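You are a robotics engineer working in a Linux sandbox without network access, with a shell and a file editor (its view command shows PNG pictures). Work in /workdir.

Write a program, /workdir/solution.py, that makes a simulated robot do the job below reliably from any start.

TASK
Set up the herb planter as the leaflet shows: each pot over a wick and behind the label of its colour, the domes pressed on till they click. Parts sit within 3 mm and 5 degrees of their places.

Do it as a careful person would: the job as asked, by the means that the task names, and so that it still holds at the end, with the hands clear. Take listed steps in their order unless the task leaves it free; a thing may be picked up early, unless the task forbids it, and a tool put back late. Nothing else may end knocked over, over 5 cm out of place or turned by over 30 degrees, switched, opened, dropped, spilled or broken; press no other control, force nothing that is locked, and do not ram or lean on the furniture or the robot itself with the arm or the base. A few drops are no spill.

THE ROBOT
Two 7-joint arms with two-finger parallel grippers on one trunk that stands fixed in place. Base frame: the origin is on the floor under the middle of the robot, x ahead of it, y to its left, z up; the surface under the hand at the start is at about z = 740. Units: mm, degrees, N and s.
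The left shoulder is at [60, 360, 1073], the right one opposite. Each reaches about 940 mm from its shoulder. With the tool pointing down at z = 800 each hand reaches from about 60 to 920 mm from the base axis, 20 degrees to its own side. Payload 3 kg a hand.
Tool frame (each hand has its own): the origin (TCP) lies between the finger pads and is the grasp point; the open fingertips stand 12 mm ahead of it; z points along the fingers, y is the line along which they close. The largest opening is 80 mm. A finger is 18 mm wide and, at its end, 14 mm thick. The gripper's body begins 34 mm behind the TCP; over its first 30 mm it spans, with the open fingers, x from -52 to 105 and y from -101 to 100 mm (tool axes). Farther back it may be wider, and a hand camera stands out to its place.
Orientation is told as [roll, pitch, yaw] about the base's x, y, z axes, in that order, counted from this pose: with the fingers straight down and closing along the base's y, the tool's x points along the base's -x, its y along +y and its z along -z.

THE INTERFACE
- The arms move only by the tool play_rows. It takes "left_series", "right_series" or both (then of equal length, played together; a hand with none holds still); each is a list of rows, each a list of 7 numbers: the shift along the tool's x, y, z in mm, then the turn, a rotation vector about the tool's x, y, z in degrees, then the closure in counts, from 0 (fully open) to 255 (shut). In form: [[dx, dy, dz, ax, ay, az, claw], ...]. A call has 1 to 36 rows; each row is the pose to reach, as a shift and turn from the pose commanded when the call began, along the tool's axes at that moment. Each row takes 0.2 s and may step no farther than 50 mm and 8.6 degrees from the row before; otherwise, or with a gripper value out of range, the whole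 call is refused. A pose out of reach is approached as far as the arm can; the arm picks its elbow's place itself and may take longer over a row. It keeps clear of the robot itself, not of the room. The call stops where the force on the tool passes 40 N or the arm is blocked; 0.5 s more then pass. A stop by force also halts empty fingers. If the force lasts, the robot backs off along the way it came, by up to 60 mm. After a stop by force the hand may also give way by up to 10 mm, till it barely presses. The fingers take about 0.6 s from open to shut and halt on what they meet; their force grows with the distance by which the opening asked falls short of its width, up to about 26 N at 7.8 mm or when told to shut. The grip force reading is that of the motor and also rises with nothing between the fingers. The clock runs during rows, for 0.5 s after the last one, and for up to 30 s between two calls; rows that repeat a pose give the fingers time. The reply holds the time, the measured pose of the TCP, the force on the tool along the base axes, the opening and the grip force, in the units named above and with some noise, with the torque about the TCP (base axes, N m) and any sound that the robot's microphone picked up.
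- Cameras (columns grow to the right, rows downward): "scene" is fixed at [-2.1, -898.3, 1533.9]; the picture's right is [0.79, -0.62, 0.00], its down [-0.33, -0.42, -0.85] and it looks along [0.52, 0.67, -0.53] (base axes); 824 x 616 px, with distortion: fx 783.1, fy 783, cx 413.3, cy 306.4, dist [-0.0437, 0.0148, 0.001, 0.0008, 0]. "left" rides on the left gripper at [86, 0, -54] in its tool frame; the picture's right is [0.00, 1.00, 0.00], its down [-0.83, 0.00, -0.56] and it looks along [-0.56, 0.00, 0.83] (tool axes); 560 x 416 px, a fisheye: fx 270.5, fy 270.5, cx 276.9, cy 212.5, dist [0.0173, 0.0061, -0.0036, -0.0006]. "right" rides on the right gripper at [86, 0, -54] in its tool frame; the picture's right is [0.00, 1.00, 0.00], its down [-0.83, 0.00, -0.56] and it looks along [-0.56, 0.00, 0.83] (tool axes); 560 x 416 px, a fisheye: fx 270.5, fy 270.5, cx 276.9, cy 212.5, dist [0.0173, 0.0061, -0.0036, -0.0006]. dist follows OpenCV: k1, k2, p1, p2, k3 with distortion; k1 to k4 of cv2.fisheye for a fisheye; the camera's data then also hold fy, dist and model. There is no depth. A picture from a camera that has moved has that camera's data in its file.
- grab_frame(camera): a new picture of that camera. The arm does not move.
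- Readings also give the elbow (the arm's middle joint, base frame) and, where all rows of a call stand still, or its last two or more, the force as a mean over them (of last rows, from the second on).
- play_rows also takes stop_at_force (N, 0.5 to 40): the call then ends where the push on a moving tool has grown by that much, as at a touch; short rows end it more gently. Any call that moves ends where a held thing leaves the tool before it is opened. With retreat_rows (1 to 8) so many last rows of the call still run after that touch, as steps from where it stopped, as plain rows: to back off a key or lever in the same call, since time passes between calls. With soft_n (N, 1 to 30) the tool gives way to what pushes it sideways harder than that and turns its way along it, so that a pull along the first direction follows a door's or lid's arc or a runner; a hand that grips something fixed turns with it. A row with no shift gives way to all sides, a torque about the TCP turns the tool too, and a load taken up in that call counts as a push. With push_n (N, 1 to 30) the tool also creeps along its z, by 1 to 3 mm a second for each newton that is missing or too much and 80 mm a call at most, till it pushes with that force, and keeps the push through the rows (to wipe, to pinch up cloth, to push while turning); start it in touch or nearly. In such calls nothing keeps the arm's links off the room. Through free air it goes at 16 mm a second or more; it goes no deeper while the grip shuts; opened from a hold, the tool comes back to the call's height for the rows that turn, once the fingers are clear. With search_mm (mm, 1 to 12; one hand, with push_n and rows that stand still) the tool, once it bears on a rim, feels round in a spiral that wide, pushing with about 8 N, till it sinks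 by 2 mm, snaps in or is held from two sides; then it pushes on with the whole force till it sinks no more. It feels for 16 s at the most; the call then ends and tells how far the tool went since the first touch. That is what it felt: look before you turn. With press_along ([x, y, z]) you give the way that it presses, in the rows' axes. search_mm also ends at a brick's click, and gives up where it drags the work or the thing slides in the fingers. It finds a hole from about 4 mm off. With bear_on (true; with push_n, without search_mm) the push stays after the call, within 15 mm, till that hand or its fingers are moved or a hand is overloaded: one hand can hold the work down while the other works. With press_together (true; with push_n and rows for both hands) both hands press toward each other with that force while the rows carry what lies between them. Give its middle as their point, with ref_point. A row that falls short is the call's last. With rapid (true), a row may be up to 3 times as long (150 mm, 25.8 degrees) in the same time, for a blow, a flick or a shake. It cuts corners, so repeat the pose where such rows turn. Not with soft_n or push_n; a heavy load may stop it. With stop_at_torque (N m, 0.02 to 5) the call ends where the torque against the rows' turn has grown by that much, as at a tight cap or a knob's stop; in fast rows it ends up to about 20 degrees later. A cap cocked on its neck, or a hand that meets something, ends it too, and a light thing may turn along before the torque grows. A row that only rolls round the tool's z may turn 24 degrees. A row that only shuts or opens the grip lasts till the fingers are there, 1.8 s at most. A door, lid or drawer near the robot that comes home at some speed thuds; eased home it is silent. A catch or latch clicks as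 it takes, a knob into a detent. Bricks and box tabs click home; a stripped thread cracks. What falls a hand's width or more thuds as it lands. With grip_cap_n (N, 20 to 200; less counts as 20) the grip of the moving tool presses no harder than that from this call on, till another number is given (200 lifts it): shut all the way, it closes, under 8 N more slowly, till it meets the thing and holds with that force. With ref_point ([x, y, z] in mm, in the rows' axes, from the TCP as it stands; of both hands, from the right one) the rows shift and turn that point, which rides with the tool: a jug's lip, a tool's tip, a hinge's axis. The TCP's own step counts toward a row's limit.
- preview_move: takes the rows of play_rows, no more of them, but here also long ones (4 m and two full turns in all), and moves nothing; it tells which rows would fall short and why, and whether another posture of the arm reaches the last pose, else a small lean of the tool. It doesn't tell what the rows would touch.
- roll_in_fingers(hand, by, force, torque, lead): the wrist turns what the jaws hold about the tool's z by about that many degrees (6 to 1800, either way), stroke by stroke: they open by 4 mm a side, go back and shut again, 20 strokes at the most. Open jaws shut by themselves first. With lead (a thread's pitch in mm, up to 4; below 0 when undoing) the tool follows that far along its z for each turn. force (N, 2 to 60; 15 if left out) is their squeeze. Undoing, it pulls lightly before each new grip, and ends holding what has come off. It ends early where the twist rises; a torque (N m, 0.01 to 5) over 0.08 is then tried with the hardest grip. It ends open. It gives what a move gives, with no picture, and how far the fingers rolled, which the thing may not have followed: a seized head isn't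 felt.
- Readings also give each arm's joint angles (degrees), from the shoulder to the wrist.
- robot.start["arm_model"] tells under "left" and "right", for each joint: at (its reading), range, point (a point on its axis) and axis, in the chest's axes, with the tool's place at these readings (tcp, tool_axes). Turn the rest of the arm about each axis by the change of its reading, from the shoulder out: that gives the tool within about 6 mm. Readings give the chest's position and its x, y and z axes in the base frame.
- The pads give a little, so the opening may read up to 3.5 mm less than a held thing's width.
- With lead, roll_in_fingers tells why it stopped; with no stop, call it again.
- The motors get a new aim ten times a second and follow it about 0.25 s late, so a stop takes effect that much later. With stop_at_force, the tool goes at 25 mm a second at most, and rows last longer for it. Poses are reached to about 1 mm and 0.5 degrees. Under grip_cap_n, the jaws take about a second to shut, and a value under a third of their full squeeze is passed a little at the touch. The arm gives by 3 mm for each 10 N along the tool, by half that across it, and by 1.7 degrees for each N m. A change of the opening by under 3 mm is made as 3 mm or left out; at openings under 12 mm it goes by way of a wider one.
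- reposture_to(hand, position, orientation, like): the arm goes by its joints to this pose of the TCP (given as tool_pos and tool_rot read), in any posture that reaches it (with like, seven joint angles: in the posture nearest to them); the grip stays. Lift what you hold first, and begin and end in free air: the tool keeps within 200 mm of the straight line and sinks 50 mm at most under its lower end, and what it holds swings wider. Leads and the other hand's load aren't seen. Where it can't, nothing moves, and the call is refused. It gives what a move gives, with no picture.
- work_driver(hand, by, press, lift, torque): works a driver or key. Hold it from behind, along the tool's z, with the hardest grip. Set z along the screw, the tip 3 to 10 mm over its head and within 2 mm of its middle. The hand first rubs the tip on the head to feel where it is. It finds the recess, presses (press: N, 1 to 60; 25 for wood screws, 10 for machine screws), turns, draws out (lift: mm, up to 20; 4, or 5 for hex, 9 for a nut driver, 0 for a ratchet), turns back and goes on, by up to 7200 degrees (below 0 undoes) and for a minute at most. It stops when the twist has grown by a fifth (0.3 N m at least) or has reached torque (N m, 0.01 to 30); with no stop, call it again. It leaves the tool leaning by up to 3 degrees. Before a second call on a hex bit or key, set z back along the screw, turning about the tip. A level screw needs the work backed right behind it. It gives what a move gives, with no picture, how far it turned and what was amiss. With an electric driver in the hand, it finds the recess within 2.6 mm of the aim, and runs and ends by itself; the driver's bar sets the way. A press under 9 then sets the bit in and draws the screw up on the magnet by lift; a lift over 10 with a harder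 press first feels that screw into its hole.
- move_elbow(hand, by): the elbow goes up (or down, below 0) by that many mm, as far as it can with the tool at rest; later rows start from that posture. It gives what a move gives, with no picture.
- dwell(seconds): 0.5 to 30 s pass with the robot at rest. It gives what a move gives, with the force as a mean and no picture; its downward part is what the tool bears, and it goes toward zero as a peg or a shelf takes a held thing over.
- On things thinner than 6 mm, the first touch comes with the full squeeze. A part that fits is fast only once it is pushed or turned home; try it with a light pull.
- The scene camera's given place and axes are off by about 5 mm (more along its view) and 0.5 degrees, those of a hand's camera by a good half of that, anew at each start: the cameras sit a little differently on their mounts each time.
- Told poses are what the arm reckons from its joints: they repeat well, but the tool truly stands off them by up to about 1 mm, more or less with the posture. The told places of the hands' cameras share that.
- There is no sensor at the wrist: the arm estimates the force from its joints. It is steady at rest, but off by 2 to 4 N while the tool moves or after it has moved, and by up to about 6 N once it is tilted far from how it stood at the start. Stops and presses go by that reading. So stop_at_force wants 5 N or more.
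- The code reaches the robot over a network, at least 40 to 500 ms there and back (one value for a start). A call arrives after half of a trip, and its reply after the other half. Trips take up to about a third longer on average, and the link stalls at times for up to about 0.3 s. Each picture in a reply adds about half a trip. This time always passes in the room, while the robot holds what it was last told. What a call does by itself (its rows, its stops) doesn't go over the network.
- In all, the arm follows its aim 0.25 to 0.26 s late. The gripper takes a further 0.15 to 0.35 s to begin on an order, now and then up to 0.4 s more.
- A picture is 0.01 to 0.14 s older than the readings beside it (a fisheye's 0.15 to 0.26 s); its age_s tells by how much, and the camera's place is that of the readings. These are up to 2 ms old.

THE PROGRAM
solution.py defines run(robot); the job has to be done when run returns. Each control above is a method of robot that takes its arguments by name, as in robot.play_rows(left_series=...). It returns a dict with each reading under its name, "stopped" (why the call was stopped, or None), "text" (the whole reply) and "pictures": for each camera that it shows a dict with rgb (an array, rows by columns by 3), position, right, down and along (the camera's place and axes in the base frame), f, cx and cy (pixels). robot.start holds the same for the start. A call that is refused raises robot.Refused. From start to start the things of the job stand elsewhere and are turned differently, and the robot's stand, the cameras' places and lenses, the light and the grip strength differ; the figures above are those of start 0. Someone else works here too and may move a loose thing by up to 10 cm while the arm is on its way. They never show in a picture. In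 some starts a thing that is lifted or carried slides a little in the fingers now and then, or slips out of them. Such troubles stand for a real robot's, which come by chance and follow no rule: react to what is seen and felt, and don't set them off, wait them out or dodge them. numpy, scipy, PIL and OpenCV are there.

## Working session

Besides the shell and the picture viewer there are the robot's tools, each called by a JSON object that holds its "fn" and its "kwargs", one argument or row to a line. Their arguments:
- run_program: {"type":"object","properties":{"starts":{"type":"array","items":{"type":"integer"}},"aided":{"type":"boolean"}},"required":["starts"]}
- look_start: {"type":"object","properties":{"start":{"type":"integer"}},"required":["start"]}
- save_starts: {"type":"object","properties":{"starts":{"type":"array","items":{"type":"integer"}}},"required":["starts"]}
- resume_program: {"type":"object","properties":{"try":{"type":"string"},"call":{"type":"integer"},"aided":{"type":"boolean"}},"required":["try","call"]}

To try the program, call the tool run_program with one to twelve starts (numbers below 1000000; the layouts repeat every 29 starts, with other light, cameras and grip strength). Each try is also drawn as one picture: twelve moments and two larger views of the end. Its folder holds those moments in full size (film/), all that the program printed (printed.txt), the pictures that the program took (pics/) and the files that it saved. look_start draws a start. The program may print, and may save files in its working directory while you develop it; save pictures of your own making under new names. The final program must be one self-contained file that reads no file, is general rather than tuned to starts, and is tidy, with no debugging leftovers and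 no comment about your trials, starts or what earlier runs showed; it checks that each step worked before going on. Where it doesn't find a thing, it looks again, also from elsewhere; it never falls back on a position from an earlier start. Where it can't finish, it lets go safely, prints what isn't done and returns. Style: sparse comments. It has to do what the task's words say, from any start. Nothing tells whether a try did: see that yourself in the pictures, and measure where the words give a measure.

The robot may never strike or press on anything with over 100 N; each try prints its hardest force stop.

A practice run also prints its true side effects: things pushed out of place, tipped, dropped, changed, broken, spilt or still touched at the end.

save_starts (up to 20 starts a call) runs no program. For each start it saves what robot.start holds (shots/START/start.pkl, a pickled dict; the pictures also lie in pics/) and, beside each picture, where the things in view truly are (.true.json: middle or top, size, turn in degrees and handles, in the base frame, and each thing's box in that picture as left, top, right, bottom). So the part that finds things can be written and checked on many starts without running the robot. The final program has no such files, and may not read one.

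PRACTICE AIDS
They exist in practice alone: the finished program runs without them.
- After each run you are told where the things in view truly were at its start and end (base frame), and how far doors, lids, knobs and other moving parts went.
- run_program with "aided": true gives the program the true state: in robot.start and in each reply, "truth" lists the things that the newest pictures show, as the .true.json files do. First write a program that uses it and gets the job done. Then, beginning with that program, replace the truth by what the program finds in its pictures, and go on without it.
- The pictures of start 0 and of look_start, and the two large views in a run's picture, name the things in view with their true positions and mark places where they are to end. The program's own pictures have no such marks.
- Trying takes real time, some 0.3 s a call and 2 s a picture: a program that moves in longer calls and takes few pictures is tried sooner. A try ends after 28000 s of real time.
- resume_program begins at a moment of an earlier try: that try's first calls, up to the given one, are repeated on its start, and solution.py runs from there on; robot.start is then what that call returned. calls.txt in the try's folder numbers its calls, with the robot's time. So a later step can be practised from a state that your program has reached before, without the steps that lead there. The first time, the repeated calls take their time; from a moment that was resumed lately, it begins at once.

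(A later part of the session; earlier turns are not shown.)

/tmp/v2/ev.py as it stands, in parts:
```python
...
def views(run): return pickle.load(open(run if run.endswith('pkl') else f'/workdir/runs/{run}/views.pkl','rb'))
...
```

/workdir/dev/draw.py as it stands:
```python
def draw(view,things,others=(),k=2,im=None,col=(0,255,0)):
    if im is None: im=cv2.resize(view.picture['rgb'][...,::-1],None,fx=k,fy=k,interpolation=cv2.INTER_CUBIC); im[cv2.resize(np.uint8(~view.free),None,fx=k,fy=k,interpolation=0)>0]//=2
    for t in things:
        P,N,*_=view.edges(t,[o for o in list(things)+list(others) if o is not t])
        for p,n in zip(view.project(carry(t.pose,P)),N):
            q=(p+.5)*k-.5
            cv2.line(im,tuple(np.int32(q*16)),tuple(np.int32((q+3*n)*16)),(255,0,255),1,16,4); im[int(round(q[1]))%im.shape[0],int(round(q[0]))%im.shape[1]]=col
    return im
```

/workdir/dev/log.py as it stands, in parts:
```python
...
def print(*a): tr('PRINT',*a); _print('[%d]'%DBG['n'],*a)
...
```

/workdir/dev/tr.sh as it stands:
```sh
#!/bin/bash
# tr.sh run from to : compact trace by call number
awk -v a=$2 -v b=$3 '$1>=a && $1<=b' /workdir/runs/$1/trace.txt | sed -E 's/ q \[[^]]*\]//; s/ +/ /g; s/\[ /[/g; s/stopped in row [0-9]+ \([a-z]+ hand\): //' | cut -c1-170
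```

```bash
cd /workdir; dev/tr.sh 015_start45 118 160 | grep -v "confirm .* pot"; echo ....; dev/tr.sh 015_start45 186 240 | grep -v "confirm .* pot"
```

```text
118 218 l press 2 [499.5 -198.1 798.8 178.9 -14.8 0.3] miss [-0.6 0.9 -1.2] gap 8.8 F [-0.1 -1.2 -0.6] OK 
118 218 PRESS wick wick False short 33.1
119 220 l put 3 [499.4 -199.6 781.5 178.9 -14.8 0.3] miss [-0.5 1.4 -0.9] gap 8.8 F [-0.4 -1.6 -0.2] OK 
120 220 LOOK 36 inspect_load<put left
120 220 check_hold wick None 0.29 moved [0. 0. 0.] at [545.9 -198.3 771.4 89.8 -59.5 -89. ] err [2.4 0.2 -9.4] 
120 220 sight_seat board None 0.00 moved [0. 0. 0.] at [690. 103.5 751. -1.1 0. 0. ] err [70. -0.1 11. ] 
121 221 l put 3 [496.4 -199.5 770.5 178.9 -14.8 0.3] miss [-0.1 -0. -0.6] gap 8.8 F [-0.2 0.1 2.3] OK 
122 223 l press 5 [496.4 -199.5 760.5 178.9 -14.8 0.3] miss [0.1 0.1 7.7] gap 8.8 F [0. 0.3 -1.7] STOP the force on the tool changed 
123 224 l press 2 [496.4 -199.5 768.2 178.9 -14.8 0.3] miss [0.1 -0.1 0.3] gap 8.8 F [-0.3 0. -1.6] OK 
123 224 PRESS wick wick True short 4.0
124 226 l let_go 3 [496.4 -199.5 768.2 178.9 -14.8 0.3] miss [0.1 -0.1 0.3] gap 17.8 F [-0.2 0. -1.4] OK 
125 228 l let_go 6 [496.4 -199.5 818.2 178.9 -14.8 0.3] miss [-1. -0. 0.5] gap 17.8 F [-0.8 0.9 -1.9] OK 
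126 228 LOOK 37 fill<drop_run left
126 228 confirm wick True 0.95 moved [-1.8 1.3 0.2] at [544.7 -198.4 755.8 91.4 -60. -90. ] err [-0.8 -0.1 -0.2] 
126 228 PRINT MOVE wick r z 47 leans -55/35 to wick of the blue row
126 228 PICK wick right cost 21.2 [544.7 -198.4 755.8 91.4 -60. -90. ] grip [-9.9 -5.7 47. 30. 35. -0. ]
128 237 l park 34 [490. 570. 1021. 25. -0. 0.] miss [-0.6 0.8 0.3] gap 17.8 F [0.1 -0.2 -1.5] OK 
130 246 r travel 35 [497.7 -199.6 817.3 -178.6 -55. -0. ] miss [0.2 -0.2 -0.5] gap 21.0 F [-1.1 -0.5 -1.7] OK 
131 246 LOOK 38 pick<pick right
131 246 confirm wick True 0.83 moved [-0.1 0.2 -0. ] at [544.6 -198.3 755.8 90.7 -60. -90. ] err [-0.9 0.4 -0.2] 
131 246 confirm dome True 0.70 moved [2. -0.5 0. ] at [618.9 -113.7 751. 0. -0.1 0.1] err [2. -0.7 0.2] 
131 246 confirm dome False 0.06 moved [0. 0. 0.] at [504.6 -303.5 740.1 -0. 0.1 0. ] err [-38.5 -72.5 -10.8] 
131 246 spot dome True 0.67 moved [36.7 72.1 11. ] at [541.3 -231.4 751.1 -0. 0.1 0.2] err [-1.8 -0.5 0.2] 
132 249 r recover 7 [497.8 -199.7 881. -178.7 -55.1 -0.1] miss [-0.5 -0.7 -0.2] gap 21.0 F [-0.8 0.8 -1.8] OK 
132 249 PRINT the dome has moved
132 249 PRINT MOVE wick l z 47 leans -55/35 to wick of the blue row
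132 249 PICK wick left cost 24.9 [544.6 -198.3 755.8 90.7 -60. -90. ] grip [-9.9 -5.7 47. 30. 35. -0. ]
134 257 r park 32 [490. -570. 1021. -25. -0. 0.] miss [0.5 -0.3 0.5] gap 21.0 F [-0.2 -0.5 -1.2] OK 
136 266 l travel 35 [497.6 -198.8 817.3 -179.3 -55. -0. ] miss [0.1 -0.4 0.2] gap 20.8 F [-0.2 -1.5 1.6] OK 
137 266 LOOK 39 pick<pick left
137 266 confirm wick True 0.82 moved [1. 0.2 0. ] at [545.6 -198.1 755.8 91.6 -60. -90. ] err [0.1 0.1 -0.2] 
137 266 confirm dome True 0.83 moved [-1.4 0.9 0. ] at [617.5 -112.7 751.1 0. -0.1 0.1] err [0.5 0.2 0.2] 
137 266 confirm dome True 0.71 moved [1.3 0.4 0. ] at [542.6 -231. 751.1 0. 0.2 0.1] err [-0.5 -0. 0.3] 
137 266 confirm dome True 0.59 moved [-0.8 -1.8 0. ] at [524. -95.1 751. 0. 0.1 -0. ] err [-0. -0.1 0.2] 
137 266 confirm float True 0.72 moved [1.4 0.7 0. ] at [652.3 -186.9 751. -0. 0. 0.1] err [0.3 0. 0. ] 
138 268 l pick 3 [498.6 -199.4 793.3 -178.4 -55. -0. ] miss [0.5 0.6 -0.4] gap 20.8 F [1. -0.5 0.7] OK 
139 268 LOOK 40 pick<pick left
139 268 confirm wick True 0.94 moved [-0.6 -0.4 -0. ] at [544.9 -198.5 755.8 91.4 -60. -90. ] err [-0.5 -0.1 -0.2] 
139 268 confirm dome True 0.62 moved [-0.3 -0.1 -0. ] at [617.2 -112.8 751. 0. -0.1 0. ] err [0.2 0.1 0.2] 
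139 268 confirm dome True 0.69 moved [-0.4 -0.3 0. ] at [542.2 -231.2 751.1 0. 0.2 0. ] err [-1. -0.3 0.3] 
139 268 confirm dome True 0.40 moved [-1.1 -1.5 0. ] at [523. -96.7 751.1 0. 0.1 -0.1] err [-1.1 -1.6 0.2] 
139 268 confirm float True 0.76 moved [-0.1 -0.2 0. ] at [652.3 -187.1 751. -0. 0.1 0.1] err [0.2 -0.2 0. ] 
140 270 l pick 2 [498. -199.6 787.3 -178.7 -55. -0. ] miss [-0.1 -0.1 0. ] gap 20.8 F [2.2 -1.4 0.4] OK 
141 272 l pick 6 [498. -199.6 764.8 -178.7 -55. -0. ] miss [-0.4 -0.2 0.8] gap 20.8 F [0.9 -0.9 2.8] OK 
142 273 l pick 3 [498. -199.6 764.8 -178.7 -55. -0. ] miss [-0.5 -0.4 0.8] gap 9.0 F [-0.3 -2. 3.7] OK 
143 276 l pick 11 [498. -199.6 833.3 -178.7 -55. -0. ] miss [-0.2 0.1 0.3] gap 9.0 F [1.8 -1.7 -2.5] OK 
144 276 LOOK 41 inspect_load<pick left
144 276 check_hold wick None 0.79 moved [0.1 0.3 -0.1] at [545.4 -198. 823.9 91.8 -59.9 -90. ] err [-0.1 0.2 -0.2] 
146 285 l travel 34 [696.8 124.8 901.2 -1.1 35. 0.3] miss [-0.5 0.8 -0.4] gap 9.0 F [0.8 -1.2 -1.8] OK 
147 285 LOOK 42 inspect_load<put left
147 285 check_hold wick None 0.88 moved [-2. -0.5 0.9] at [704.3 125. 854.2 -31.1 -0.4 -0.2] err [-1.5 -1. 1.4] 
147 285 sight_seat trough None 0.72 moved [-0.6 -1.1 0. ] at [690.5 103.8 751. -1.1 0. 0. ] err [0.5 -0.2 0. ] 
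148 288 l put 8 [697.5 124.1 836.6 -1.1 35.8 0.4] miss [0.3 -0.1 -0.2] gap 9.0 F [1.3 0.2 0.8] OK 
149 288 LOOK 43 inspect_load<put left
149 288 check_hold wick None 0.73 moved [0. 0. 0.] at [706. 123.6 789.8 -31.1 -0.3 0.1] err [-0.9 -0.5 1. ] 
149 288 sight_seat trough None 0.63 moved [0.5 -0. -0. ] at [691.1 103.8 751. -1.1 0. 0. ] err [1.1 -0.2 0. ] 
150 289 l put 3 [698.1 124.1 825.6 -1.1 35.8 0.4] miss [0.4 0.5 0.2] gap 9.0 F [0.7 -1.9 -0.7] OK 
151 291 l press 10 [698.1 124.1 799.6 -1.1 35.8 0.4] miss [0. -0.5 19.1] gap 9.0 F [1.7 -2.2 0.1] STOP the force on the tool changed 
152 292 l press 2 [698.1 124.1 818.7 -1.1 35.8 0.4] miss [-0.7 0.1 0.1] gap 9.0 F [0.3 -1. -0.2] OK 
152 292 PRESS wick wick of the blue row False short 15.2
153 294 l put 3 [698.1 124.1 836.6 -1.1 35.8 0.4] miss [-0.1 0.7 -0.1] gap 9.0 F [0.9 -1.5 -1.2] OK 
154 294 LOOK 44 inspect_load<put left
154 294 check_hold wick None 0.73 moved [-0. 0. 0.] at [706.3 124.4 789.9 -31. -0.2 0.2] err [-0.7 -0.7 1.1] 
154 294 sight_seat trough None 0.55 moved [1.9 -0. 0. ] at [693. 103.7 751. -1.1 0. 0. ] err [3. -0.3 0. ] 
155 295 l put 3 [700. 124.1 825.6 -1.1 35.8 0.4] miss [-0.2 -0.1 0.5] gap 9.0 F [1.2 -1. 0.8] OK 
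156 297 l press 10 [700. 124.1 799.6 -1.1 35.8 0.4] miss [-0.7 -0.2 19.8] gap 9.0 F [0.6 -0.2 0.5] STOP the force on the tool changed 
157 298 l press 2 [700. 124.1 819.4 -1.1 35.8 0.4] miss [0. 0.5 0.4] gap 9.0 F [0.9 -1.7 -0.7] OK 
157 298 PRESS wick wick of the blue row False short 16.2
158 299 l put 3 [700. 124.1 836.6 -1.1 35.8 0.4] miss [1.2 0.2 0.3] gap 9.0 F [0.8 -1.3 -2.4] OK 
159 299 LOOK 45 inspect_load<put left
159 299 check_hold wick None 0.71 moved [0.9 0.4 -1.8] at [710.5 124.1 788.5 -31.3 -0.3 0.2] err [0.5 -1. -0.3] 
159 299 sight_seat trough None 0.49 moved [0.9 0.2 0. ] at [693.9 104. 751. -1.1 0. 0. ] err [3.8 -0. 0. ] 
160 301 l put 3 [701.4 124. 827.4 -1.1 35.9 0.3] miss [-0.5 0.1 0. ] gap 9.0 F [1.6 -0.6 -0.2] OK 
....
186 333 l press 10 [702.4 125.7 801.4 -1.1 35.9 0.3] miss [0.6 -0.2 19.2] gap 9.0 F [0.6 -0.5 -0.4] STOP the force on the tool changed 
187 334 l press 2 [702.4 125.7 820.6 -1.1 35.9 0.3] miss [-0.8 0.3 0. ] gap 9.0 F [1.8 -1.6 -0.4] OK 
187 334 PRESS wick wick of the blue row False short 15.2
189 344 l travel 41 [496.2 -199.1 800.2 -179.3 -54.1 0.2] miss [-1.3 0.3 -0.5] gap 9.0 F [1.9 -2.2 -0.4] OK 
190 344 LOOK 51 inspect_load<put left
190 344 check_hold wick None 0.80 moved [-0.6 -0.9 0.1] at [542.6 -198.9 790.3 91. -60.1 -89.6] err [0.1 -0.1 -0.6] 
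190 344 sight_seat board None 0.37 moved [-0. 0.9 0.2] at [689.9 104.5 751.2 -1.1 0. 0. ] err [70. 0.8 11.2] 
191 346 l put 3 [496.8 -197.4 782.3 -179.3 -54.1 -0. ] miss [-0.4 0.9 -0.3] gap 9.0 F [0.9 -2. 0. ] OK 
192 346 LOOK 52 inspect_load<put left
192 346 check_hold wick None 0.80 moved [0. 0. 0.] at [544.1 -196.6 772.6 91. -60.1 -89.6] err [0.6 -0.8 -0.3] 
192 346 sight_seat board None 0.42 moved [-0. 0.3 0.2] at [689.9 104.7 751.4 -1.1 0. 0. ] err [69.9 1.1 11.4] 
193 347 l put 3 [496.8 -197.1 771.5 -179.3 -54.1 -0. ] miss [-0.2 -0.1 0.2] gap 9.0 F [1.8 -2.2 -1.2] OK 
194 349 l press 5 [496.8 -197.1 761.5 -179.3 -54.1 -0. ] miss [-0.3 0.2 4.6] gap 9.0 F [2.2 -0.9 0.6] STOP the force on the tool changed 
195 350 l press 2 [496.8 -197.1 766.1 -179.3 -54.1 -0. ] miss [-0.2 0.1 0. ] gap 9.0 F [2.2 -0.7 0.8] OK 
195 350 PRESS wick wick True short 0.6
196 352 l let_go 3 [496.8 -197.1 766.1 -179.3 -54.1 -0. ] miss [-0.1 0.1 0. ] gap 18.0 F [2.1 -0.7 0.5] OK 
197 354 l let_go 6 [496.8 -197.1 816.1 -179.3 -54.1 -0. ] miss [0.6 0.3 -0.1] gap 18.0 F [1.7 -1.7 -0.9] OK 
198 356 l recover 7 [497.2 -196.9 881.4 -179.5 -54.2 -0.1] miss [-0.2 0.1 0.2] gap 18.0 F [3. -2.3 -1.7] OK 
198 356 PRINT the wick does not go home
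198 356 PRINT SKIP wick [([15.0, -56.0, 33.0], 0), ([-174.0, -301.0, 22.0], 93)]
200 363 l travel 28 [714. 87.7 912.1 -1.1 0. 0. ] miss [0.1 -0.2 -0.6] gap 18.0 F [0.1 -1.8 0. ] OK 
201 363 LOOK 53 move<move left
201 363 sight_seat trough None 0.35 moved [0. 0. 0.] at [699.4 105.5 751. -1.1 0. 0. ] err [9.4 1.5 0. ] 
201 363 PICK deck left cost 11.0 [541.7 106. 751.8 0.2 0.4 0.3] grip [15. -17.5 18. 0. -0. 0. ]
202 366 l travel 8 [556.7 88.6 819.8 0.2 -0. 0. ] miss [-0.7 -0.6 -0. ] gap 34.0 F [0.8 0.3 -0.8] OK 
203 366 LOOK 54 pick<pick left
203 366 confirm deck True 0.84 moved [-1.8 -1.9 -0.1] at [539.8 104.1 751.7 0.2 -0.1 0.1] err [-0.2 -0.9 0.6] 
203 366 confirm wick True 0.68 moved [0.6 1.6 0.4] at [679.7 337.6 756.3 43.7 -90. -180. ] err [-0.2 0.6 0.2] 
203 366 confirm dome True 0.64 moved [-0.2 -0.4 0.4] at [617. -113.2 751.4 0. -0.1 0.1] err [0.1 -0.2 0.6] 
204 368 l pick 3 [554.9 86.7 795.7 0.2 -0. 0. ] miss [0. -0.2 -0.1] gap 34.0 F [-1.5 0. -0.3] OK 
205 368 LOOK 55 pick<pick left
205 368 confirm deck True 0.91 moved [0. -0.1 -0.2] at [539.9 104. 751.5 0.2 -0.2 0.1] err [-0.1 -1. 0.4] 
205 368 confirm wick True 0.75 moved [-0.4 -0.7 0. ] at [679.3 336.9 756.3 43.4 -90. -180. ] err [-0.7 0. 0.2] 
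205 368 confirm dome True 0.52 moved [-0.8 0. 0. ] at [616.3 -113.2 751.5 0. -0.1 0. ] err [-0.7 -0.2 0.6] 
206 370 l pick 2 [554.9 86.6 789.5 0.2 -0. 0. ] miss [-0. 0.2 0.2] gap 34.0 F [-0.4 -0.3 1.1] OK 
207 372 l pick 6 [554.9 86.6 769.5 0.2 -0. 0. ] miss [0.5 -0.2 0.6] gap 34.0 F [1.2 -0.5 1.5] OK 
208 373 l pick 3 [554.9 86.6 769.5 0.2 -0. 0. ] miss [0.5 -0.1 0.6] gap 21.8 F [0.4 -0.5 3.2] OK 
209 376 l pick 11 [554.9 86.6 835.5 0.2 -0. 0. ] miss [0.4 0.5 0.3] gap 21.8 F [0.2 -1.2 -2.8] OK 
210 376 LOOK 56 inspect_load<pick left
210 376 check_hold deck None 0.84 moved [0.3 -0.7 0.1] at [539.9 103.8 817.3 0.4 -0.1 0.1] err [-0.1 -0.2 0.2] 
212 381 l recover 3 [714.7 87.8 864.1 -0.6 -0. 0.1] miss [-0.1 0. -0.1] gap 44.8 F [-0.5 0.8 0.2] OK 
213 383 l recover 3 [714.7 87.8 881.4 -0.6 -0. 0.1] miss [-0.3 -0.1 0.2] gap 44.8 F [-2. -0.2 -1. ] OK 
213 383 PRINT DROP deck 8/12
214 384 l travel 5 [679.6 105.1 951.4 -22.4 -0. 0. ] miss [0.2 0.7 -0.4] gap 44.8 F [-1.2 -0.7 -1.3] OK 
215 384 LOOK 57 look_from<find left
215 384 confirm wick True 0.70 moved [-1.2 -0.4 0. ] at [678.1 336.5 756.3 43.7 -90. -180. ] err [-1.8 -0.5 0.2] 
215 384 spot deck False max 0.49
216 389 l travel 12 [679.6 105.1 951.4 -92.4 -0. 0. ] miss [-0.2 1.1 -0.2] gap 44.8 F [0.4 0.4 0.7] OK 
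217 389 LOOK 58 look_from<find left
217 389 spot deck False max 0.37
218 397 l travel 21 [679.6 105.1 951.4 47.6 -0. 0. ] miss [-0.2 -0.1 0.2] gap 44.8 F [-1.9 0.1 -1.2] OK 
219 397 LOOK 59 look_from<find left
219 397 spot deck False max 0.30
219 397 spot_fallen deck True 0.90 moved None at [660.6 105.5 811.9 -0.6 0.8 0.1] err [-0.5 -0.5 0.5] 
219 397 PRINT FOUND deck [-29. 1. 68.] tilt 1 err [-0.5 -0.5 0.5]
220 430 l park 13 [490. 570. 1021.4 25. -0. 0. ] miss [-0.7 0.1 0.1] gap 44.8 F [-0.2 -1.1 -0.6] OK 
221 434 r travel 17 [714. 87.7 912.1 -1.1 10. 0. ] miss [-0.8 0.7 0.1] gap 21.0 F [-0.3 0.3 -0.9] OK 
222 434 LOOK 60 move<move right
222 434 sight_seat trough None 0.25 moved [0. 0. 0.] at [699.4 105.5 751. -1.1 0. 0. ] err [9.4 1.5 0. ] 
222 434 PICK deck right cost 11.7 [660.6 105.5 811.9 -0.6 0.8 0.1] grip [15. -17.5 18. 0. 10. 0. ]
223 436 r travel 2 [675.4 87.9 892.9 -0.6 10. -0. ] miss [-0. 0. -0.1] gap 34.0 F [0.6 -1. -1.3] OK 
224 436 LOOK 61 pick<pick right
224 436 confirm deck True 0.83 moved [-0.1 0.4 0.7] at [660.6 106. 812.6 -1.7 0. 0.4] err [-0.4 -0.1 1.2] 
225 438 r pick 4 [675. 88. 856.6 -1.7 10. -0. ] miss [-0.5 0.5 -0.1] gap 34.0 F [0.6 -1.2 -0.3] OK 
226 438 LOOK 62 pick<pick right
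226 438 confirm deck True 0.86 moved [0.2 -0.2 -0.1] at [660.8 105.8 812.5 -1.7 0.5 0.4] err [-0.3 -0.3 1.1] 
227 440 r pick 2 [675.2 87.8 850.5 -1.7 10. 0. ] miss [-0.2 -0.4 0.2] gap 34.0 F [-0.4 -1.3 -0.6] OK 
228 442 r pick 6 [675.2 87.8 830.5 -1.7 10. 0. ] miss [0.1 0.3 0.3] gap 34.0 F [-0.2 -1. -0.6] OK 
229 443 r pick 3 [675.2 87.8 830.5 -1.7 10. 0. ] miss [0.1 0.4 0.2] gap 21.8 F [-0.2 -1. -0.6] OK 
230 446 r pick 11 [675.2 87.8 896.5 -1.7 10. 0. ] miss [0.4 -0.2 -0.2] gap 21.8 F [-0.3 1.8 -4.4] OK 
231 446 LOOK 63 inspect_load<pick right
231 446 check_hold deck None 0.79 moved [0.2 -0.1 -0.6] at [661. 105.5 877.8 -2.1 0.4 0.6] err [-0.1 -0.5 0.4] 
232 448 r travel 3 [714.4 88.1 876.8 -0.5 9.4 -0.3] miss [-0.3 -0.4 -0.1] gap 21.8 F [0.5 -0.4 -3.1] OK 
233 448 LOOK 64 inspect_load<put right
233 448 check_hold deck None 0.82 moved [0. -0. 0.] at [699. 105.2 858.2 -1. -0.1 0.2] err [-1. 0.2 0.1] 
233 448 sight_seat trough None 0.00 moved [0. 0. 0.] at [699.4 105.5 751. -1.1 0. 0. ] err [9.4 1.5 0. ] 
234 450 r put 5 [714.4 88.1 846.6 -0.5 9.4 -0.3] miss [0.3 0.4 -0.3] gap 21.8 F [1.3 -0.3 -2.1] OK 
235 450 LOOK 65 inspect_load<put right
235 450 check_hold deck None 0.82 moved [0. 0.4 -0.5] at [699.7 106.2 827.1 -1.1 0.2 -0.3] err [-0.3 0.3 0. ] 
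235 450 sight_seat trough None 0.00 moved [0. 0. 0.] at [699.4 105.5 751. -1.1 0. 0. ] err [9.4 1.5 0. ] 
236 452 r put 3 [714.4 87.7 836.1 -0.4 9.3 -0.3] miss [0.2 -0.2 0.1] gap 21.8 F [1. 1.5 -2. ] OK 
237 454 r press 7 [714.4 87.7 819.2 -0.4 9.3 -0.3] miss [1.3 -0.1 9.4] gap 21.8 F [0.7 0.3 0.8] STOP the force on the tool changed 
238 455 r press 2 [714.4 87.7 828.6 -0.4 9.3 -0.3] miss [-0.5 0. 0.5] gap 21.8 F [0.1 0. 0.9] OK 
238 455 PRESS deck deck False short 5.9
239 456 r put 3 [714.4 87.7 847.1 -0.4 9.3 -0.3] miss [-1.3 -0.2 -0.3] gap 21.8 F [-0.5 0.2 -2.3] OK 
240 456 LOOK 66 inspect_load<put right
240 456 check_hold deck None 0.82 moved [0.4 0.1 0.2] at [698.6 105.4 827.9 -1.7 1. -0.1] err [-0.5 0.5 0.1] 
240 456 sight_seat trough None 0.00 moved [0. 0. 0.] at [699.4 105.5 751. -1.1 0. 0. ] err [9.4 0.5 0. ] 
```

```bash
cd /workdir; ls runs; ls runs/015_start45; grep -h "has moved\|not where" runs/*/printed.txt | sed -E 's/^\[[0-9]+\] //' | sort | uniq -c; cat dev/rel.py | head -50; cat dev/ev.py
```

```text
003_start5
004_start5
005_start3
005_start5
006_start5
007_start0
007_start10
007_start11
007_start2
007_start21
007_start25
007_start6
007_start9
008_start0
009_start34
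009_start39
011_start6
012_start122
012_start31
012_start53
012_start63
013_start30
013_start32
013_start36
013_start37
014_start40
014_start41
014_start43
014_start44
015_start45
015_start46
015_start47
calls.txt
film
film.png
pics
printed.txt
solution.py
trace.txt
views.pkl
      2 Trying again: the deck has moved
      1 Trying again: the wick has moved
      1 Trying again: the yellow pot has moved
      1 deck: the deck is not where it was
      1 pick the dome has moved
      1 pick the float is not where it was
      1 the deck has moved
      4 the deck is not where it was
      3 the dome has moved
      1 the float has moved
import sys,pickle,glob,collections,numpy as np
np.set_printoptions(precision=1,suppress=True,floatmode='fixed',sign=' ')
R=collections.defaultdict(list); SC=collections.defaultdict(list)
for run in sorted(sum((glob.glob(f'/workdir/runs/{a}*/views.pkl') for a in sys.argv[1:]),[])):
    V=pickle.load(open(run,'rb')); seen=set()
    for i,v in enumerate(V):
        for f in v['fits']: SC[f[0],f[1],f[3]].append(f[5])
        if v['tag']=='inspect_load<put' and V[i-1]['tag']==v['tag'] and V[i-2]['tag']!=v['tag']:
            h=[f for f in v['fits'] if f[0]=='check_hold'][0]; s=[f for f in v['fits'] if f[0]=='sight_seat'][-1]
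            if h[8] is None or s[8] is None or s[1]=='board': continue
            yaw=np.arctan2(-v['pose'][0,1],v['pose'][1,1]); c,n=np.cos(yaw),np.sin(yaw); e=h[8]-s[8]
            R[h[1]].append([c*e[0]+n*e[1],-n*e[0]+c*e[1],e[2]])
for k,a in R.items(): a=np.array(a); print(k,len(a),'rel mean',a.mean(0),'sd',a.std(0),'max',abs(a).max(0))
for k,a in sorted(SC.items()):
    if k[0] in('confirm','check_hold','sight_seat','calibrate'): print(k,len(a),'med %.2f'%np.median(a),np.sort(a)[:5].round(2).tolist())
import sys,json,pickle,time,glob; sys.path.insert(0,'/workdir/dev')
from core import *
exec(open('/workdir/dev/truth.py').read()); exec(open('/workdir/dev/draw.py').read())
np.set_printoptions(precision=1,suppress=True,linewidth=220)
class R: pass
_r=R(); _r.start=pickle.load(open('/workdir/shots/0/start.pkl','rb'))
RUNS=sorted(glob.glob('/workdir/runs/00[67]*/views.pkl'))
def views(run): return pickle.load(open(run if run.endswith('pkl') else f'/workdir/runs/{run}/views.pkl','rb'))
def mk(v,S=None,state=True):
    S=S or Job(_r); arm=S.arms[v['arm']=='right']
    arm.pose,arm.gap=v['pose'],v['gap']; arm.aim=arm.pose
    if state:
        arm.lens,arm.balance=v['lens'],v['balance']; arm.hold=v['hold']; arm.load=None if v['load'] is None else S.parts[v['load']]
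        for t,(k,c,p,s) in zip([S.board,S.trough,S.leaflet]+S.parts,v['state']):
            t.place(p)
        for t,(k,c,p,s) in zip([S.board,S.trough,S.leaflet]+S.parts,v['state']):
            if s not in(None,-1) and p is not None: t.place(p,(S.holders+S.seats)[s])
    p=dict(v['pic']); p['rgb']=cv2.imdecode(p['rgb'],1)
    return S,View(p,arm)
def TT(v,kind,colour=None): return [t for t in map(truth_thing,v['truth']) if t and t.kind==kind and colour in(None,t.colour)]
def near(v,p):
    c=TT(v,p.kind,p.colour); return min(c,key=lambda t:norm(t.middle-p.middle)) if c else None
def sheet(ims,cols,name):
    while len(ims)%cols: ims=ims+[ims[0]*0]
    cv2.imwrite(name,np.vstack([np.hstack(ims[i:i+cols]) for i in range(0,len(ims),cols)]))
def crop(view,im,pt,k,w=330,h=330):
    u=np.int32((view.project(np.array(pt,float))+.5)*k); x=np.clip(u[0]-w//2,0,im.shape[1]-w); y=np.clip(u[1]-h//2,0,im.shape[0]-h); return im[y:y+h,x:x+w].copy()
def txt(im,s): cv2.putText(im,s,(3,14),0,.45,(0,0,0),3); cv2.putText(im,s,(3,14),0,.45,(255,255,255),1); return im
```

```bash
cd /workdir; cat > dev/e20.py <<'E'
import pickle,glob,numpy as np
for run in sorted(glob.glob('/workdir/runs/*/views.pkl')):
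    V=pickle.load(open(run,'rb')); last={}; out=[]
    for i,v in enumerate(V):
        if not v.get('truth'): continue
        for t in v['truth']:
            n=t['name']; c=np.array(t.get('centre') or t.get('top') or [0,0,0],float)
            if any(k in n for k in('trough','leaflet','board','tray')):
                if n in last and np.linalg.norm(c-last[n])>2: out.append((i,n,(c-last[n]).round().tolist()))
                last[n]=c
    print(run.split('/')[-2],len(V),out)
print([t['name'] for t in V[0]['truth']]); print(V[0]['truth'][0])
E
python3 dev/e20.py; head -5 runs/015_start45/calls.txt | cut -c1-200
```

```text
006_start5 97 []
007_start0 105 []
007_start10 106 []
007_start11 96 []
007_start2 100 []
007_start21 94 []
007_start25 94 []
007_start6 90 []
007_start9 99 []
009_start34 109 [(51, 'planter trough', [-3.0, 0.0, 0.0]), (89, 'planter trough', [-2.0, -1.0, 0.0]), (93, 'planter trough', [-2.0, -1.0, 0.0]), (107, 'planter trough', [-3.0, 0.0, 0.0])]
009_start39 109 []
012_start122 101 []
012_start31 101 []
012_start53 44 []
012_start63 91 []
013_start30 44 []
013_start32 48 []
013_start36 46 []
013_start37 47 []
014_start40 68 []
014_start41 70 []
014_start43 64 []
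014_start44 367 []
015_start45 92 []
015_start46 44 []
015_start47 160 []
['wick stick', 'wick stick', 'wick stick', 'oak deck', 'orange herb pot', 'blue herb pot', 'yellow herb pot', 'basil label', 'thyme label', 'parsley label', 'level float', 'clear dome', 'clear dome', 'clear dome', 'planter trough', 'herb planter board']
{'name': 'wick stick', 'centre': [675.0, 210.0, 778.0], 'size': [10.0, 10.0, 55.0], 'yaw': -90.0, 'tilt': 0, 'foot_top_z': [751.0, 806.0]}
1 4.5 s play_rows
2 6.6 s play_rows
3 6.8 s grab_frame
4 11.5 s play_rows
5 11.7 s grab_frame
```

```bash
cd /workdir; python3 dev/rel.py 009 012 013 014 015; dev/tr.sh 015_start45 262 300 | grep -v "confirm .* pot" | cut -c1-150 | head -40; dev/tr.sh 015_start45 340 353 | cut -c1-150
```

```text
wick 25 rel mean [-0.5 -0.0  0.4] sd [ 1.2  0.5  1.2] max [ 2.9  1.1  4.5]
deck 26 rel mean [-0.8 12.9  0.1] sd [  2.6  30.5   0.5] max [  9.7  75.7   2.1]
pot 42 rel mean [-0.2  0.0  0.2] sd [ 0.6  0.4  0.3] max [ 2.0  1.1  0.8]
dome 15 rel mean [ 1.1 -0.1 -0.7] sd [ 0.6  0.5  0.7] max [ 2.0  0.9  2.3]
label 16 rel mean [ 0.8 -0.3 -0.5] sd [ 0.6  0.4  0.5] max [ 1.9  0.9  1.6]
float 5 rel mean [ 0.1  0.5 -0.1] sd [ 1.2  0.5  0.8] max [ 1.6  1.3  1.6]
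('calibrate', 'trough', False) 34 med 0.68 [0.45, 0.46, 0.54, 0.57, 0.61]
('check_hold', 'deck', False) 197 med 0.83 [0.46, 0.47, 0.47, 0.47, 0.49]
('check_hold', 'dome', False) 62 med 0.61 [0.4, 0.42, 0.43, 0.43, 0.43]
('check_hold', 'float', False) 29 med 0.74 [0.0, 0.0, 0.0, 0.63, 0.64]
('check_hold', 'label', False) 87 med 0.69 [0.56, 0.56, 0.57, 0.57, 0.57]
('check_hold', 'pot', False) 310 med 0.79 [0.62, 0.64, 0.65, 0.68, 0.68]
('check_hold', 'wick', False) 118 med 0.79 [0.29, 0.34, 0.5, 0.58, 0.59]
('confirm', 'deck', False) 88 med 0.88 [0.17, 0.27, 0.41, 0.53, 0.55]
('confirm', 'deck', True) 13 med 0.92 [0.77, 0.89, 0.89, 0.9, 0.91]
('confirm', 'dome', False) 189 med 0.72 [0.06, 0.4, 0.51, 0.51, 0.51]
('confirm', 'dome', True) 27 med 0.55 [0.33, 0.46, 0.47, 0.5, 0.51]
('confirm', 'float', False) 69 med 0.74 [0.1, 0.49, 0.57, 0.62, 0.62]
('confirm', 'float', True) 12 med 0.70 [0.0, 0.0, 0.58, 0.6, 0.67]
('confirm', 'label', True) 53 med 0.84 [0.62, 0.64, 0.64, 0.67, 0.67]
('confirm', 'pot', False) 259 med 0.84 [0.06, 0.54, 0.56, 0.57, 0.65]
('confirm', 'pot', True) 24 med 0.81 [0.69, 0.71, 0.74, 0.74, 0.76]
('confirm', 'wick', False) 23 med 0.88 [0.68, 0.68, 0.7, 0.73, 0.75]
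('confirm', 'wick', True) 64 med 0.78 [0.47, 0.57, 0.58, 0.62, 0.63]
('sight_seat', 'board', False) 92 med 0.00 [0.0, 0.0, 0.0, 0.0, 0.0]
('sight_seat', 'deck', False) 162 med 0.94 [0.91, 0.91, 0.91, 0.91, 0.91]
('sight_seat', 'deck', True) 112 med 0.91 [0.0, 0.0, 0.0, 0.0, 0.4]
('sight_seat', 'pot', True) 30 med 0.76 [0.57, 0.58, 0.59, 0.59, 0.6]
('sight_seat', 'trough', False) 240 med 0.59 [0.0, 0.0, 0.0, 0.0, 0.0]
262 484 r press 7 [715.2 86.5 818.2 0.1 1.7 -0.8] miss [0.8 0.8 9.8] gap 21.8 F [1.6 -0.4 -1.1] STOP the force on the tool changed 
263 486 r press 2 [715.2 86.5 828. 0.1 1.7 -0.8] miss [-1. 0.1 0.4] gap 21.8 F [1.8 0. 0.3] OK 
263 486 PRESS deck deck False short 6.2
264 487 r put 3 [715.2 88. 846.1 0.1 1.7 -0.8] miss [-1. -0.2 -0.1] gap 21.8 F [0. 0.9 -3.2] OK 
265 487 LOOK 71 inspect_load<put right
265 487 check_hold deck None 0.84 moved [0.2 0.2 0.2] at [698.4 105.4 828.1 -0.7 0.4 0.1] err [0.3 0.3 0. ] 
265 487 sight_seat trough None 0.00 moved [0. 0. 0.] at [699.4 105.5 751. -1.1 0. 0. ] err [10.4 0.5 0. ] 
266 489 r put 3 [718.2 87.9 834.8 0.1 1.1 -1. ] miss [-0.4 -0.6 0.2] gap 21.8 F [-0.5 0.4 -2. ] OK 
267 490 r press 7 [718.2 87.9 817.9 0.1 1.1 -1. ] miss [0.3 0. 11.3] gap 21.8 F [-0.9 0. -0.7] STOP the force on the tool changed 
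268 492 r press 2 [718.2 87.9 829.2 0.1 1.1 -1. ] miss [0.4 -0.1 0.2] gap 21.8 F [-0.9 -1.1 0. ] OK 
268 492 PRESS deck deck False short 7.5
269 493 r put 3 [715.2 87.9 845.8 0.1 1.1 -1. ] miss [0. -0.2 -0.8] gap 21.8 F [0.1 -0.4 -3.2] OK 
270 493 LOOK 72 inspect_load<put right
270 493 check_hold deck None 0.85 moved [-0.3 0.1 0.1] at [698.8 105.2 827.4 -0.7 0.4 -0. ] err [-0.3 0.2 0.3] 
270 493 sight_seat trough None 0.00 moved [0. 0. 0.] at [699.4 105.5 751. -1.1 0. 0. ] err [10.4 0.5 0. ] 
271 495 r put 3 [712.8 87.9 834.5 0.1 0.2 -1.3] miss [-0.3 0.3 0.7] gap 21.8 F [-0.3 -1.7 -3.5] OK 
272 496 r press 7 [712.8 87.9 817.6 0.1 0.2 -1.3] miss [0.4 0.6 11.3] gap 21.8 F [-0.3 -2. -1.2] STOP the force on the tool changed 
273 498 r press 2 [712.8 87.9 828.9 0.1 0.2 -1.3] miss [-0.9 -0.9 0.2] gap 21.8 F [-0.9 -1.2 -1.1] OK 
273 498 PRESS deck deck False short 7.5
274 499 r travel 5 [677.2 88. 864.7 0.6 0.2 -1.3] miss [-1.4 -0.5 -0.2] gap 21.8 F [-0.4 -0.3 -2. ] OK 
275 499 LOOK 73 inspect_load<put right
275 499 check_hold deck None 0.84 moved [0.6 -0.4 -0.7] at [659.8 104.4 846.2 -0.2 0.6 -0.3] err [-0.3 -0.6 0.2] 
275 499 sight_seat board None 0.00 moved [0. 0. 0.] at [689.9 104.7 751.4 -1.1 0. 0. ] err [69.9 1.1 11.4] 
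276 501 r put 3 [676.7 88.4 846.9 0.5 -0.4 -1.3] miss [0.1 -0.2 -0.4] gap 21.8 F [-0.2 -2.2 -1.9] OK 
277 501 LOOK 74 inspect_load<put right
277 501 check_hold deck None 0.86 moved [-0.3 0.3 0.5] at [660.4 105.5 828.9 -0.7 -0.1 -0.1] err [-0.6 0.6 0.2] 
277 501 sight_seat board None 0.00 moved [0. 0. 0.] at [689.9 104.7 751.4 -1.1 0. 0. ] err [69.9 1.1 11.4] 
278 503 r put 3 [677. 88.2 835.5 0.5 -0.3 -1.4] miss [-0.1 0. 0.5] gap 21.8 F [0.1 -0.5 -2. ] OK 
279 504 r press 5 [677. 88.2 825.5 0.5 -0.3 -1.4] miss [0.8 0.7 4.4] gap 21.8 F [0. -0.2 4.7] OK 
280 506 r press 2 [677. 88.2 829.9 0.5 -0.3 -1.4] miss [0.1 0.1 0.2] gap 21.8 F [-0.2 -0.4 0.3] OK 
280 506 PRESS deck deck True short 0.6
281 507 r let_go 3 [677. 88.2 829.9 0.5 -0.3 -1.4] miss [0.1 0.1 0.2] gap 30.8 F [-0.3 -0.4 -0.5] OK 
282 509 r let_go 6 [677. 88.2 879.9 0.5 -0.3 -1.4] miss [0.4 -0.5 0.2] gap 30.8 F [0.3 -1. -0.5] OK 
283 510 r recover 2 [677.2 87.9 881.4 0.4 -0.4 -1.3] miss [-0.1 -0.2 -0.2] gap 30.8 F [-0.7 -1.2 -0.9] OK 
283 510 PRINT the deck does not go home
284 515 r park 17 [490. -570. 1021.4 -25. -0. 0. ] miss [0.9 -0.3 -0.7] gap 30.8 F [-0.1 0.3 -1.3] OK 
285 518 l travel 14 [714. 87.7 912.1 -1.1 0. 0. ] miss [0.4 -0.1 -0.7] gap 44.8 F [-0.4 1. -0.6] OK 
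286 518 LOOK 75 move<move left
286 518 sight_seat trough None 0.16 moved [0. 0. 0.] at [699.4 105.5 751. -1.1 0. 0. ] err [10.4 0.5 0. ] 
286 518 PICK deck left cost 13.4 [660.6 105.5 811.9 -0.6 -0. 0. ] grip [15. -17.5 18. 0. -0. 0. ]
340 583 l put 3 [676.5 88.4 846.3 -1. -4.9 -0.6] miss [-0.3 -0.1 -0.2] gap 21.8 F [-2.5 0.9 -1. ] OK 
341 583 LOOK 89 inspect_load<put left
341 583 check_hold deck None 0.83 moved [0. 0. 0.] at [660.5 105.4 828.6 -0.8 0.1 -0.3] err [-0.5 -0.6 0.5] 
341 583 sight_seat board None 0.00 moved [0. 0. 0.] at [689.9 104.7 751.4 -1.1 0. 0. ] err [69.9 1.1 11.4] 
342 585 l put 3 [676.5 88.4 835.3 -1. -4.9 -0.6] miss [-0.6 -0.2 -0. ] gap 21.8 F [-0.4 -0.4 -0.8] OK 
343 587 l press 5 [676.5 88.4 825.3 -1. -4.9 -0.6] miss [0.3 0.1 3.3] gap 21.8 F [-1.9 0.1 4.6] OK 
344 588 l press 2 [676.5 88.4 828.6 -1. -4.9 -0.6] miss [-0.4 0.8 0.5] gap 21.8 F [-1. -1.4 -2.5] OK 
344 588 PRESS deck deck True short -0.2
345 590 l let_go 3 [676.5 88.4 828.6 -1. -4.9 -0.6] miss [-0.3 0.8 0.6] gap 30.8 F [-0.8 -1.4 -0.9] OK 
346 591 l let_go 6 [676.5 88.4 878.6 -1. -4.9 -0.6] miss [0. 0.3 0.6] gap 30.8 F [-2.2 0.4 -1.3] OK 
347 592 l recover 2 [676.5 88.6 881.4 -0.8 -5. -0.6] miss [-0.1 0.1 -0.4] gap 30.8 F [-0.6 1.2 -1.8] OK 
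347 592 PRINT the deck does not go home
349 600 l travel 27 [714. 87.7 912.1 178.9 -0. -0. ] miss [0.2 0.5 0.4] gap 30.8 F [-0.9 -1.1 0.3] OK 
350 600 LOOK 90 move<move left
350 600 sight_seat trough None 0.16 moved [0. 0. 0.] at [699.4 105.5 751. -1.1 0. 0. ] err [14.4 -0.5 0. ] 
350 600 PICK deck left cost 15.4 [660.6 105.5 811.9 -0.6 -0. 0. ] grip [15. -17.5 18. 180. -0. 0. ]
351 601 l travel 3 [675.4 87.9 879.9 179.4 -0. 0. ] miss [-0.6 -0.1 -0.1] gap 33.8 F [-0.2 -0.3 -0.4] OK 
352 601 LOOK 91 pick<pick left
352 601 confirm deck False 0.62 moved [0. 0. 0.] at [660.6 105.5 811.9 -0.6 -0. 0. ] err [-1.4 -0.5 2.8] 
352 601 spot deck False 0.16 moved [0. 0. 0.] at [660.6 105.5 811.9 -0.6 -0. 0. ] err [-1.4 -0.5 2.8] 
353 604 l recover 2 [675.1 87.8 881.4 179.4 -0.1 -0. ] miss [-0.2 0.1 -0.5] gap 33.8 F [-0.3 -0.8 -0.3] OK 
353 604 PRINT the deck is not where it was
353 604 PRINT SKIP deck [([-28.0, 1.0, 65.0], 5)]
```

```bash
cd /workdir; cat runs/015_start46/printed.txt; grep -n "deck" runs/015_start46/trace.txt | sed -E 's/ +/ /g' | tail -22 | cut -c1-170; grep -v "press failed" runs/015_start47/printed.txt; grep -B3 "has moved" runs/015_start47/trace.txt | sed -E 's/ q \[[^]]*\]//; s/ +/ /g' | grep -v recover | cut -c1-170
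```

```text
[89] DROP deck 7/12
[95] FOUND deck [-37.  -1.  67.] tilt 5 err [1.1 0.2 0.1]
[101] the deck is not where it was
[108] FOUND deck [-37.  -1.  66.] tilt 5 err [ 0.8  0.4 -0.1]
[113] the deck is not where it was
[119] FOUND deck [-37.  -1.  67.] tilt 5 err [0.9 0.3 0.3]
[125] the deck is not where it was
[125] SKIP deck [([-38.0, -1.0, 66.0], 5)]
calls 125 views 44 t 322.1 cpu 149
170:100 210 confirm deck False 0.89 moved [0. 0. 0.] at [553.5 4.2 810.2 -0. -5.1 -0.2] err [1.1 0.2 0.1] 
171:100 210 spot deck False 0.18 moved [0. 0. 0.] at [553.5 4.2 810.2 -0. -5.1 -0.2] err [1.1 0.2 0.1] 
173:101 212 PRINT the deck is not where it was
178:104 219 spot deck False max 0.18
182:106 223 spot deck False max 0.20
185:108 229 spot deck False max 0.31
186:108 229 spot_fallen deck True 0.92 moved None at [553.2 4.4 810. 0.1 -4.8 -0.1] err [ 0.8 0.4 -0.1] 
187:108 229 PRINT FOUND deck [-37. -1. 66.] tilt 5 err [ 0.8 0.4 -0.1]
191:110 263 PICK deck right cost 15.6 [553.2 4.4 810. 0.1 -4.8 -0.1] grip [ 15. -17.5 18. 0. -15. 0. ]
194:112 265 confirm deck False 0.89 moved [0. 0. 0.] at [553.2 4.4 810. 0.1 -4.8 -0.1] err [ 0.8 0.4 -0.1] 
195:112 265 spot deck False 0.44 moved [0. 0. 0.] at [553.2 4.4 810. 0.1 -4.8 -0.1] err [ 0.8 0.4 -0.1] 
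197:113 267 PRINT the deck is not where it was
201:115 269 spot deck False max 0.18
205:117 274 spot deck False max 0.20
208:119 280 spot deck False max 0.30
209:119 280 spot_fallen deck True 0.91 moved None at [553.3 4.3 810.4 -0. -5. -0.2] err [0.9 0.3 0.3] 
210:119 280 PRINT FOUND deck [-37. -1. 67.] tilt 5 err [0.9 0.3 0.3]
215:122 318 PICK deck left cost 15.7 [553.3 4.3 810.4 -0. -5. -0.2] grip [ 15. -17.5 18. 0. -15. 0. ]
218:124 319 confirm deck False 0.88 moved [0. 0. 0.] at [553.3 4.3 810.4 -0. -5. -0.2] err [0.9 0.3 0.3] 
219:124 319 spot deck False 0.50 moved [0. 0. 0.] at [553.3 4.3 810.4 -0. -5. -0.2] err [0.9 0.3 0.3] 
221:125 322 PRINT the deck is not where it was
222:125 322 PRINT SKIP deck [([-38.0, -1.0, 66.0], 5)]
[51] DROP wick 7/17
[57] FOUND wick [-43. 173.   5.] tilt 90 err [-1.3 -0.6 -0.2]
[74] MOVE blue pot r z 59 leans 5/5 to [ -95. -272.   -0.    0.   -0.]
[95] MOVE yellow pot l z 59 leans -0/0 to [-165.  272.   -0.    0.   -0.]
[108] DROP yellow pot 4/12
[110] MOVE wick l z 34 leans 25/-65 to [ 35. 205.   0.   0.  -0.]
[113] the dome has moved
[113] MOVE orange pot l z 59 leans -0/0 to [-165.  340.   -0.    0.   -0.]
[132] no wick can be brought to its place
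[132] SKIP wick [([16.0, 22.0, 33.0], 0), ([-42.0, 175.0, 5.0], 90), ([16.0, -53.0, 33.0], 0)]
[138] the deck has moved
[183] the float has moved
[275] DROP dome 10/19
[307] DROP orange label 10/22
[313] FOUND orange label [-19. -98.  62.] tilt 64 err [  8.3 -10.9  -8.2]
[400] the yellow label does not go home
[467] the yellow label does not go home
[530] the yellow label does not go home
[530] SKIP label [([-26.0, -89.0, 70.0], 90), ([-40.0, 20.0, 69.0], 0), ([31.0, -201.0, 65.0], 1)]
[543] DROP float 6/13
[549] FOUND float [  53. -219.   10.] tilt 84 err [-0.9 -1.4 -0.1]
[549] MOVE float r z 20 leans 16/16 to [-206.    0.    6.    0.  -84.]
[568] MOVE float r z 66.5 leans -19/65 to float
[590] left ['wick of the orange row', 'label of the orange row', 'label of the yellow row']
calls 590 views 160 t 1062.3 cpu 282
112 223 confirm deck True 0.87 moved [-2. -2.4 0. ] at [490.4 1.5 751.4 0.7 -0.5 -0.1] err [ 0.5 -3.4 0.3] 
112 223 confirm dome True 0.75 moved [ 2.1 -10.6 0. ] at [ 481.8 -225.8 751. 0. 0. -0. ] err [ 1.8 -10.8 0.2] 
113 225 PRINT the dome has moved
--
137 310 confirm deck False 0.27 moved [0. 0. 0.] at [490.4 1.5 751.4 0.7 -0.5 -0.1] err [-19.5 -54.4 0.3] 
137 310 spot deck True 0.88 moved [18.4 53. 0.5] at [508.8 54.5 752. -0.3 0.1 0.3] err [-1.2 -1.5 0.9] 
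138 314 PRINT the deck has moved
--
182 384 confirm dome True 0.67 moved [-0.3 -1.2 0. ] at [ 462.5 -324.7 751. -0. 0. 0.1] err [-1.5 -0.8 0.2] 
182 384 confirm float True 0.67 moved [-12.2 2.2 11. ] at [ 710.3 -367.1 751. -0. 0.1 0.2] err [-3.7 -3.2 0. ] 
183 386 PRINT the float has moved
```

```bash
cd /workdir; cat dev/edit.py; cat dev/tvis.py; cat dev/draw.py; dev/tr.sh 015_start47 307 314 | cut -c1-150
```

```text
def sub(f,a,b,n=1):
    f='/workdir/dev/src/'+{'m':'10_model','v':'20_vision','a':'30_arm','s':'35_scene','p':'40_plan','j':'50_job'}[f]+'.py'
    s=open(f).read(); assert s.count(a)==n,(f,a,s.count(a))
    open(f,'w').write(s.replace(a,b))
from ev import *
import warnings; warnings.simplefilter('ignore')
def cases():
  for run in sorted(glob.glob('/workdir/runs/01[34]*')):
    V=views(run+'/views.pkl'); D=[(i,v) for i,v in enumerate(V) if v['tag']=='dropped']; seen=[]
    for (i,a),(j,b) in zip(D[::2],D[1::2]):
        S,_=mk(a); part=S.parts[a['part']]
        c=[t for t in TT(b,part.kind,part.colour) if not any(norm(t.middle-m)<8 for m in seen) and not any(p.pose is not None and norm(p.middle-t.middle)<8 for p in S.parts if p.kind==part.kind)]
        seen+=[t.middle for t in c]
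        if c and c[0].middle[2]>700: yield int(run.split('start')[1]),j,a,b,c[0]
def prep(a,b,t):
    S,va=mk(a); S,vb=mk(b,S); part=S.parts[a['part']]; S.likely|=set(S.seats); S.last_seen=a['last_seen']
    T=[x for x in map(truth_thing,b['truth']) if x and norm(x.middle-t.middle)>1]
    for p in S.parts:
        if p is not part and not p.seat and p is not S.deck:
            c=[x for x in T if x.kind==p.kind and x.colour==p.colour and not any(q is not p and q.pose is not None and norm(q.middle-x.middle)<5 for q in S.parts)]
            if c: p.place(min(c,key=lambda x:0 if p.pose is None else norm(x.middle-p.middle)).pose)
    return S,va,vb,part
if __name__=='__main__':
  k=int(sys.argv[1]); ims=[]
  for n,j,a,b,t in [c for c in cases() if len(sys.argv)<3 or c[4].kind in sys.argv[2:]][k::2]:
    S,va,vb,part=prep(a,b,t); t0=time.time(); L=[]
    bo=S.best_of
    def spy(thing,trials):
        def g():
            for s in trials: L.append((s,norm(thing.middle-t.middle),S.distinct(thing))); yield s
        return bo(thing,g())
    S.best_of=spy
    how='up' if S.spot(va,part) or S.spot(vb,part) else 'fall' if S.spot_fallen([va,vb],part) else 'NONE'
    ang=None if part.pose is None else round(angle(part.pose[:3,2],t.pose[:3,2]))
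    print(n,'v%d'%j,t,(t.middle-S.board.pose[:3,3]).round(),'tilt %.0f'%angle(t.pose[:3,2],UP),how,'err',None if part.pose is None else part.middle-t.middle,ang,'good %.2f bad %.2f'%(max([s for s,d,ok in L if d<8 and ok],default=0),max([s for s,d,ok in L if d>=8 and ok],default=0)),'%.0fs'%(time.time()-t0),flush=True)
def draw(view,things,others=(),k=2,im=None,col=(0,255,0)):
    if im is None: im=cv2.resize(view.picture['rgb'][...,::-1],None,fx=k,fy=k,interpolation=cv2.INTER_CUBIC); im[cv2.resize(np.uint8(~view.free),None,fx=k,fy=k,interpolation=0)>0]//=2
    for t in things:
        P,N,*_=view.edges(t,[o for o in list(things)+list(others) if o is not t])
        for p,n in zip(view.project(carry(t.pose,P)),N):
            q=(p+.5)*k-.5
            cv2.line(im,tuple(np.int32(q*16)),tuple(np.int32((q+3*n)*16)),(255,0,255),1,16,4); im[int(round(q[1]))%im.shape[0],int(round(q[0]))%im.shape[1]]=col
    return im
307 584 r recover 2 [630. -42.1 956.7 -0.4 19.4 0.1] miss [-0.1 0.3 -0.1] gap 58.3 F [0.6 -1.7 -1.6] OK 
307 584 PRINT DROP orange label 10/22
308 586 r travel 7 [610.8 -42.5 951. 29.9 -0. 0. ] miss [-0.3 -0.4 0.7] gap 58.3 F [0.7 -0.9 -2.7] OK 
309 586 LOOK 94 look_from<find right
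309 586 spot orange label False max 0.16
310 590 r travel 12 [610.8 -42.5 951. -40.1 -0. 0. ] miss [0.2 -0.2 -0.1] gap 58.3 F [0. 1. -2.] OK 
311 590 LOOK 95 look_from<find right
311 590 spot orange label False max 0.18
312 595 r travel 22 [610.8 -42.5 951. 99.9 -0. 0. ] miss [0.1 0.1 -0.6] gap 58.3 F [-0.3 -0.2 -0.3] OK 
313 595 LOOK 96 look_from<find right
313 595 spot orange label False max 0.23
313 595 spot_fallen orange label True 0.85 moved None at [636. -110.5 802.7 135.9 -63.7 0.7] err [8.3 -10.9 -8.2] 
313 595 PRINT FOUND orange label [-19. -98. 62.] tilt 64 err [8.3 -10.9 -8.2]
313 595 PICK blue label right cost 9.6 [673.5 -341.4 753.9 -0.5 0. 0. ] grip [0. 0. 41. 0. 20. 0.]
314 629 r travel 16 [673.5 -341.4 870.9 -0.5 20. -0. ] miss [-0.3 -1. 0.7] gap 50.3 F [-1.5 0.3 -0.7] OK 
```

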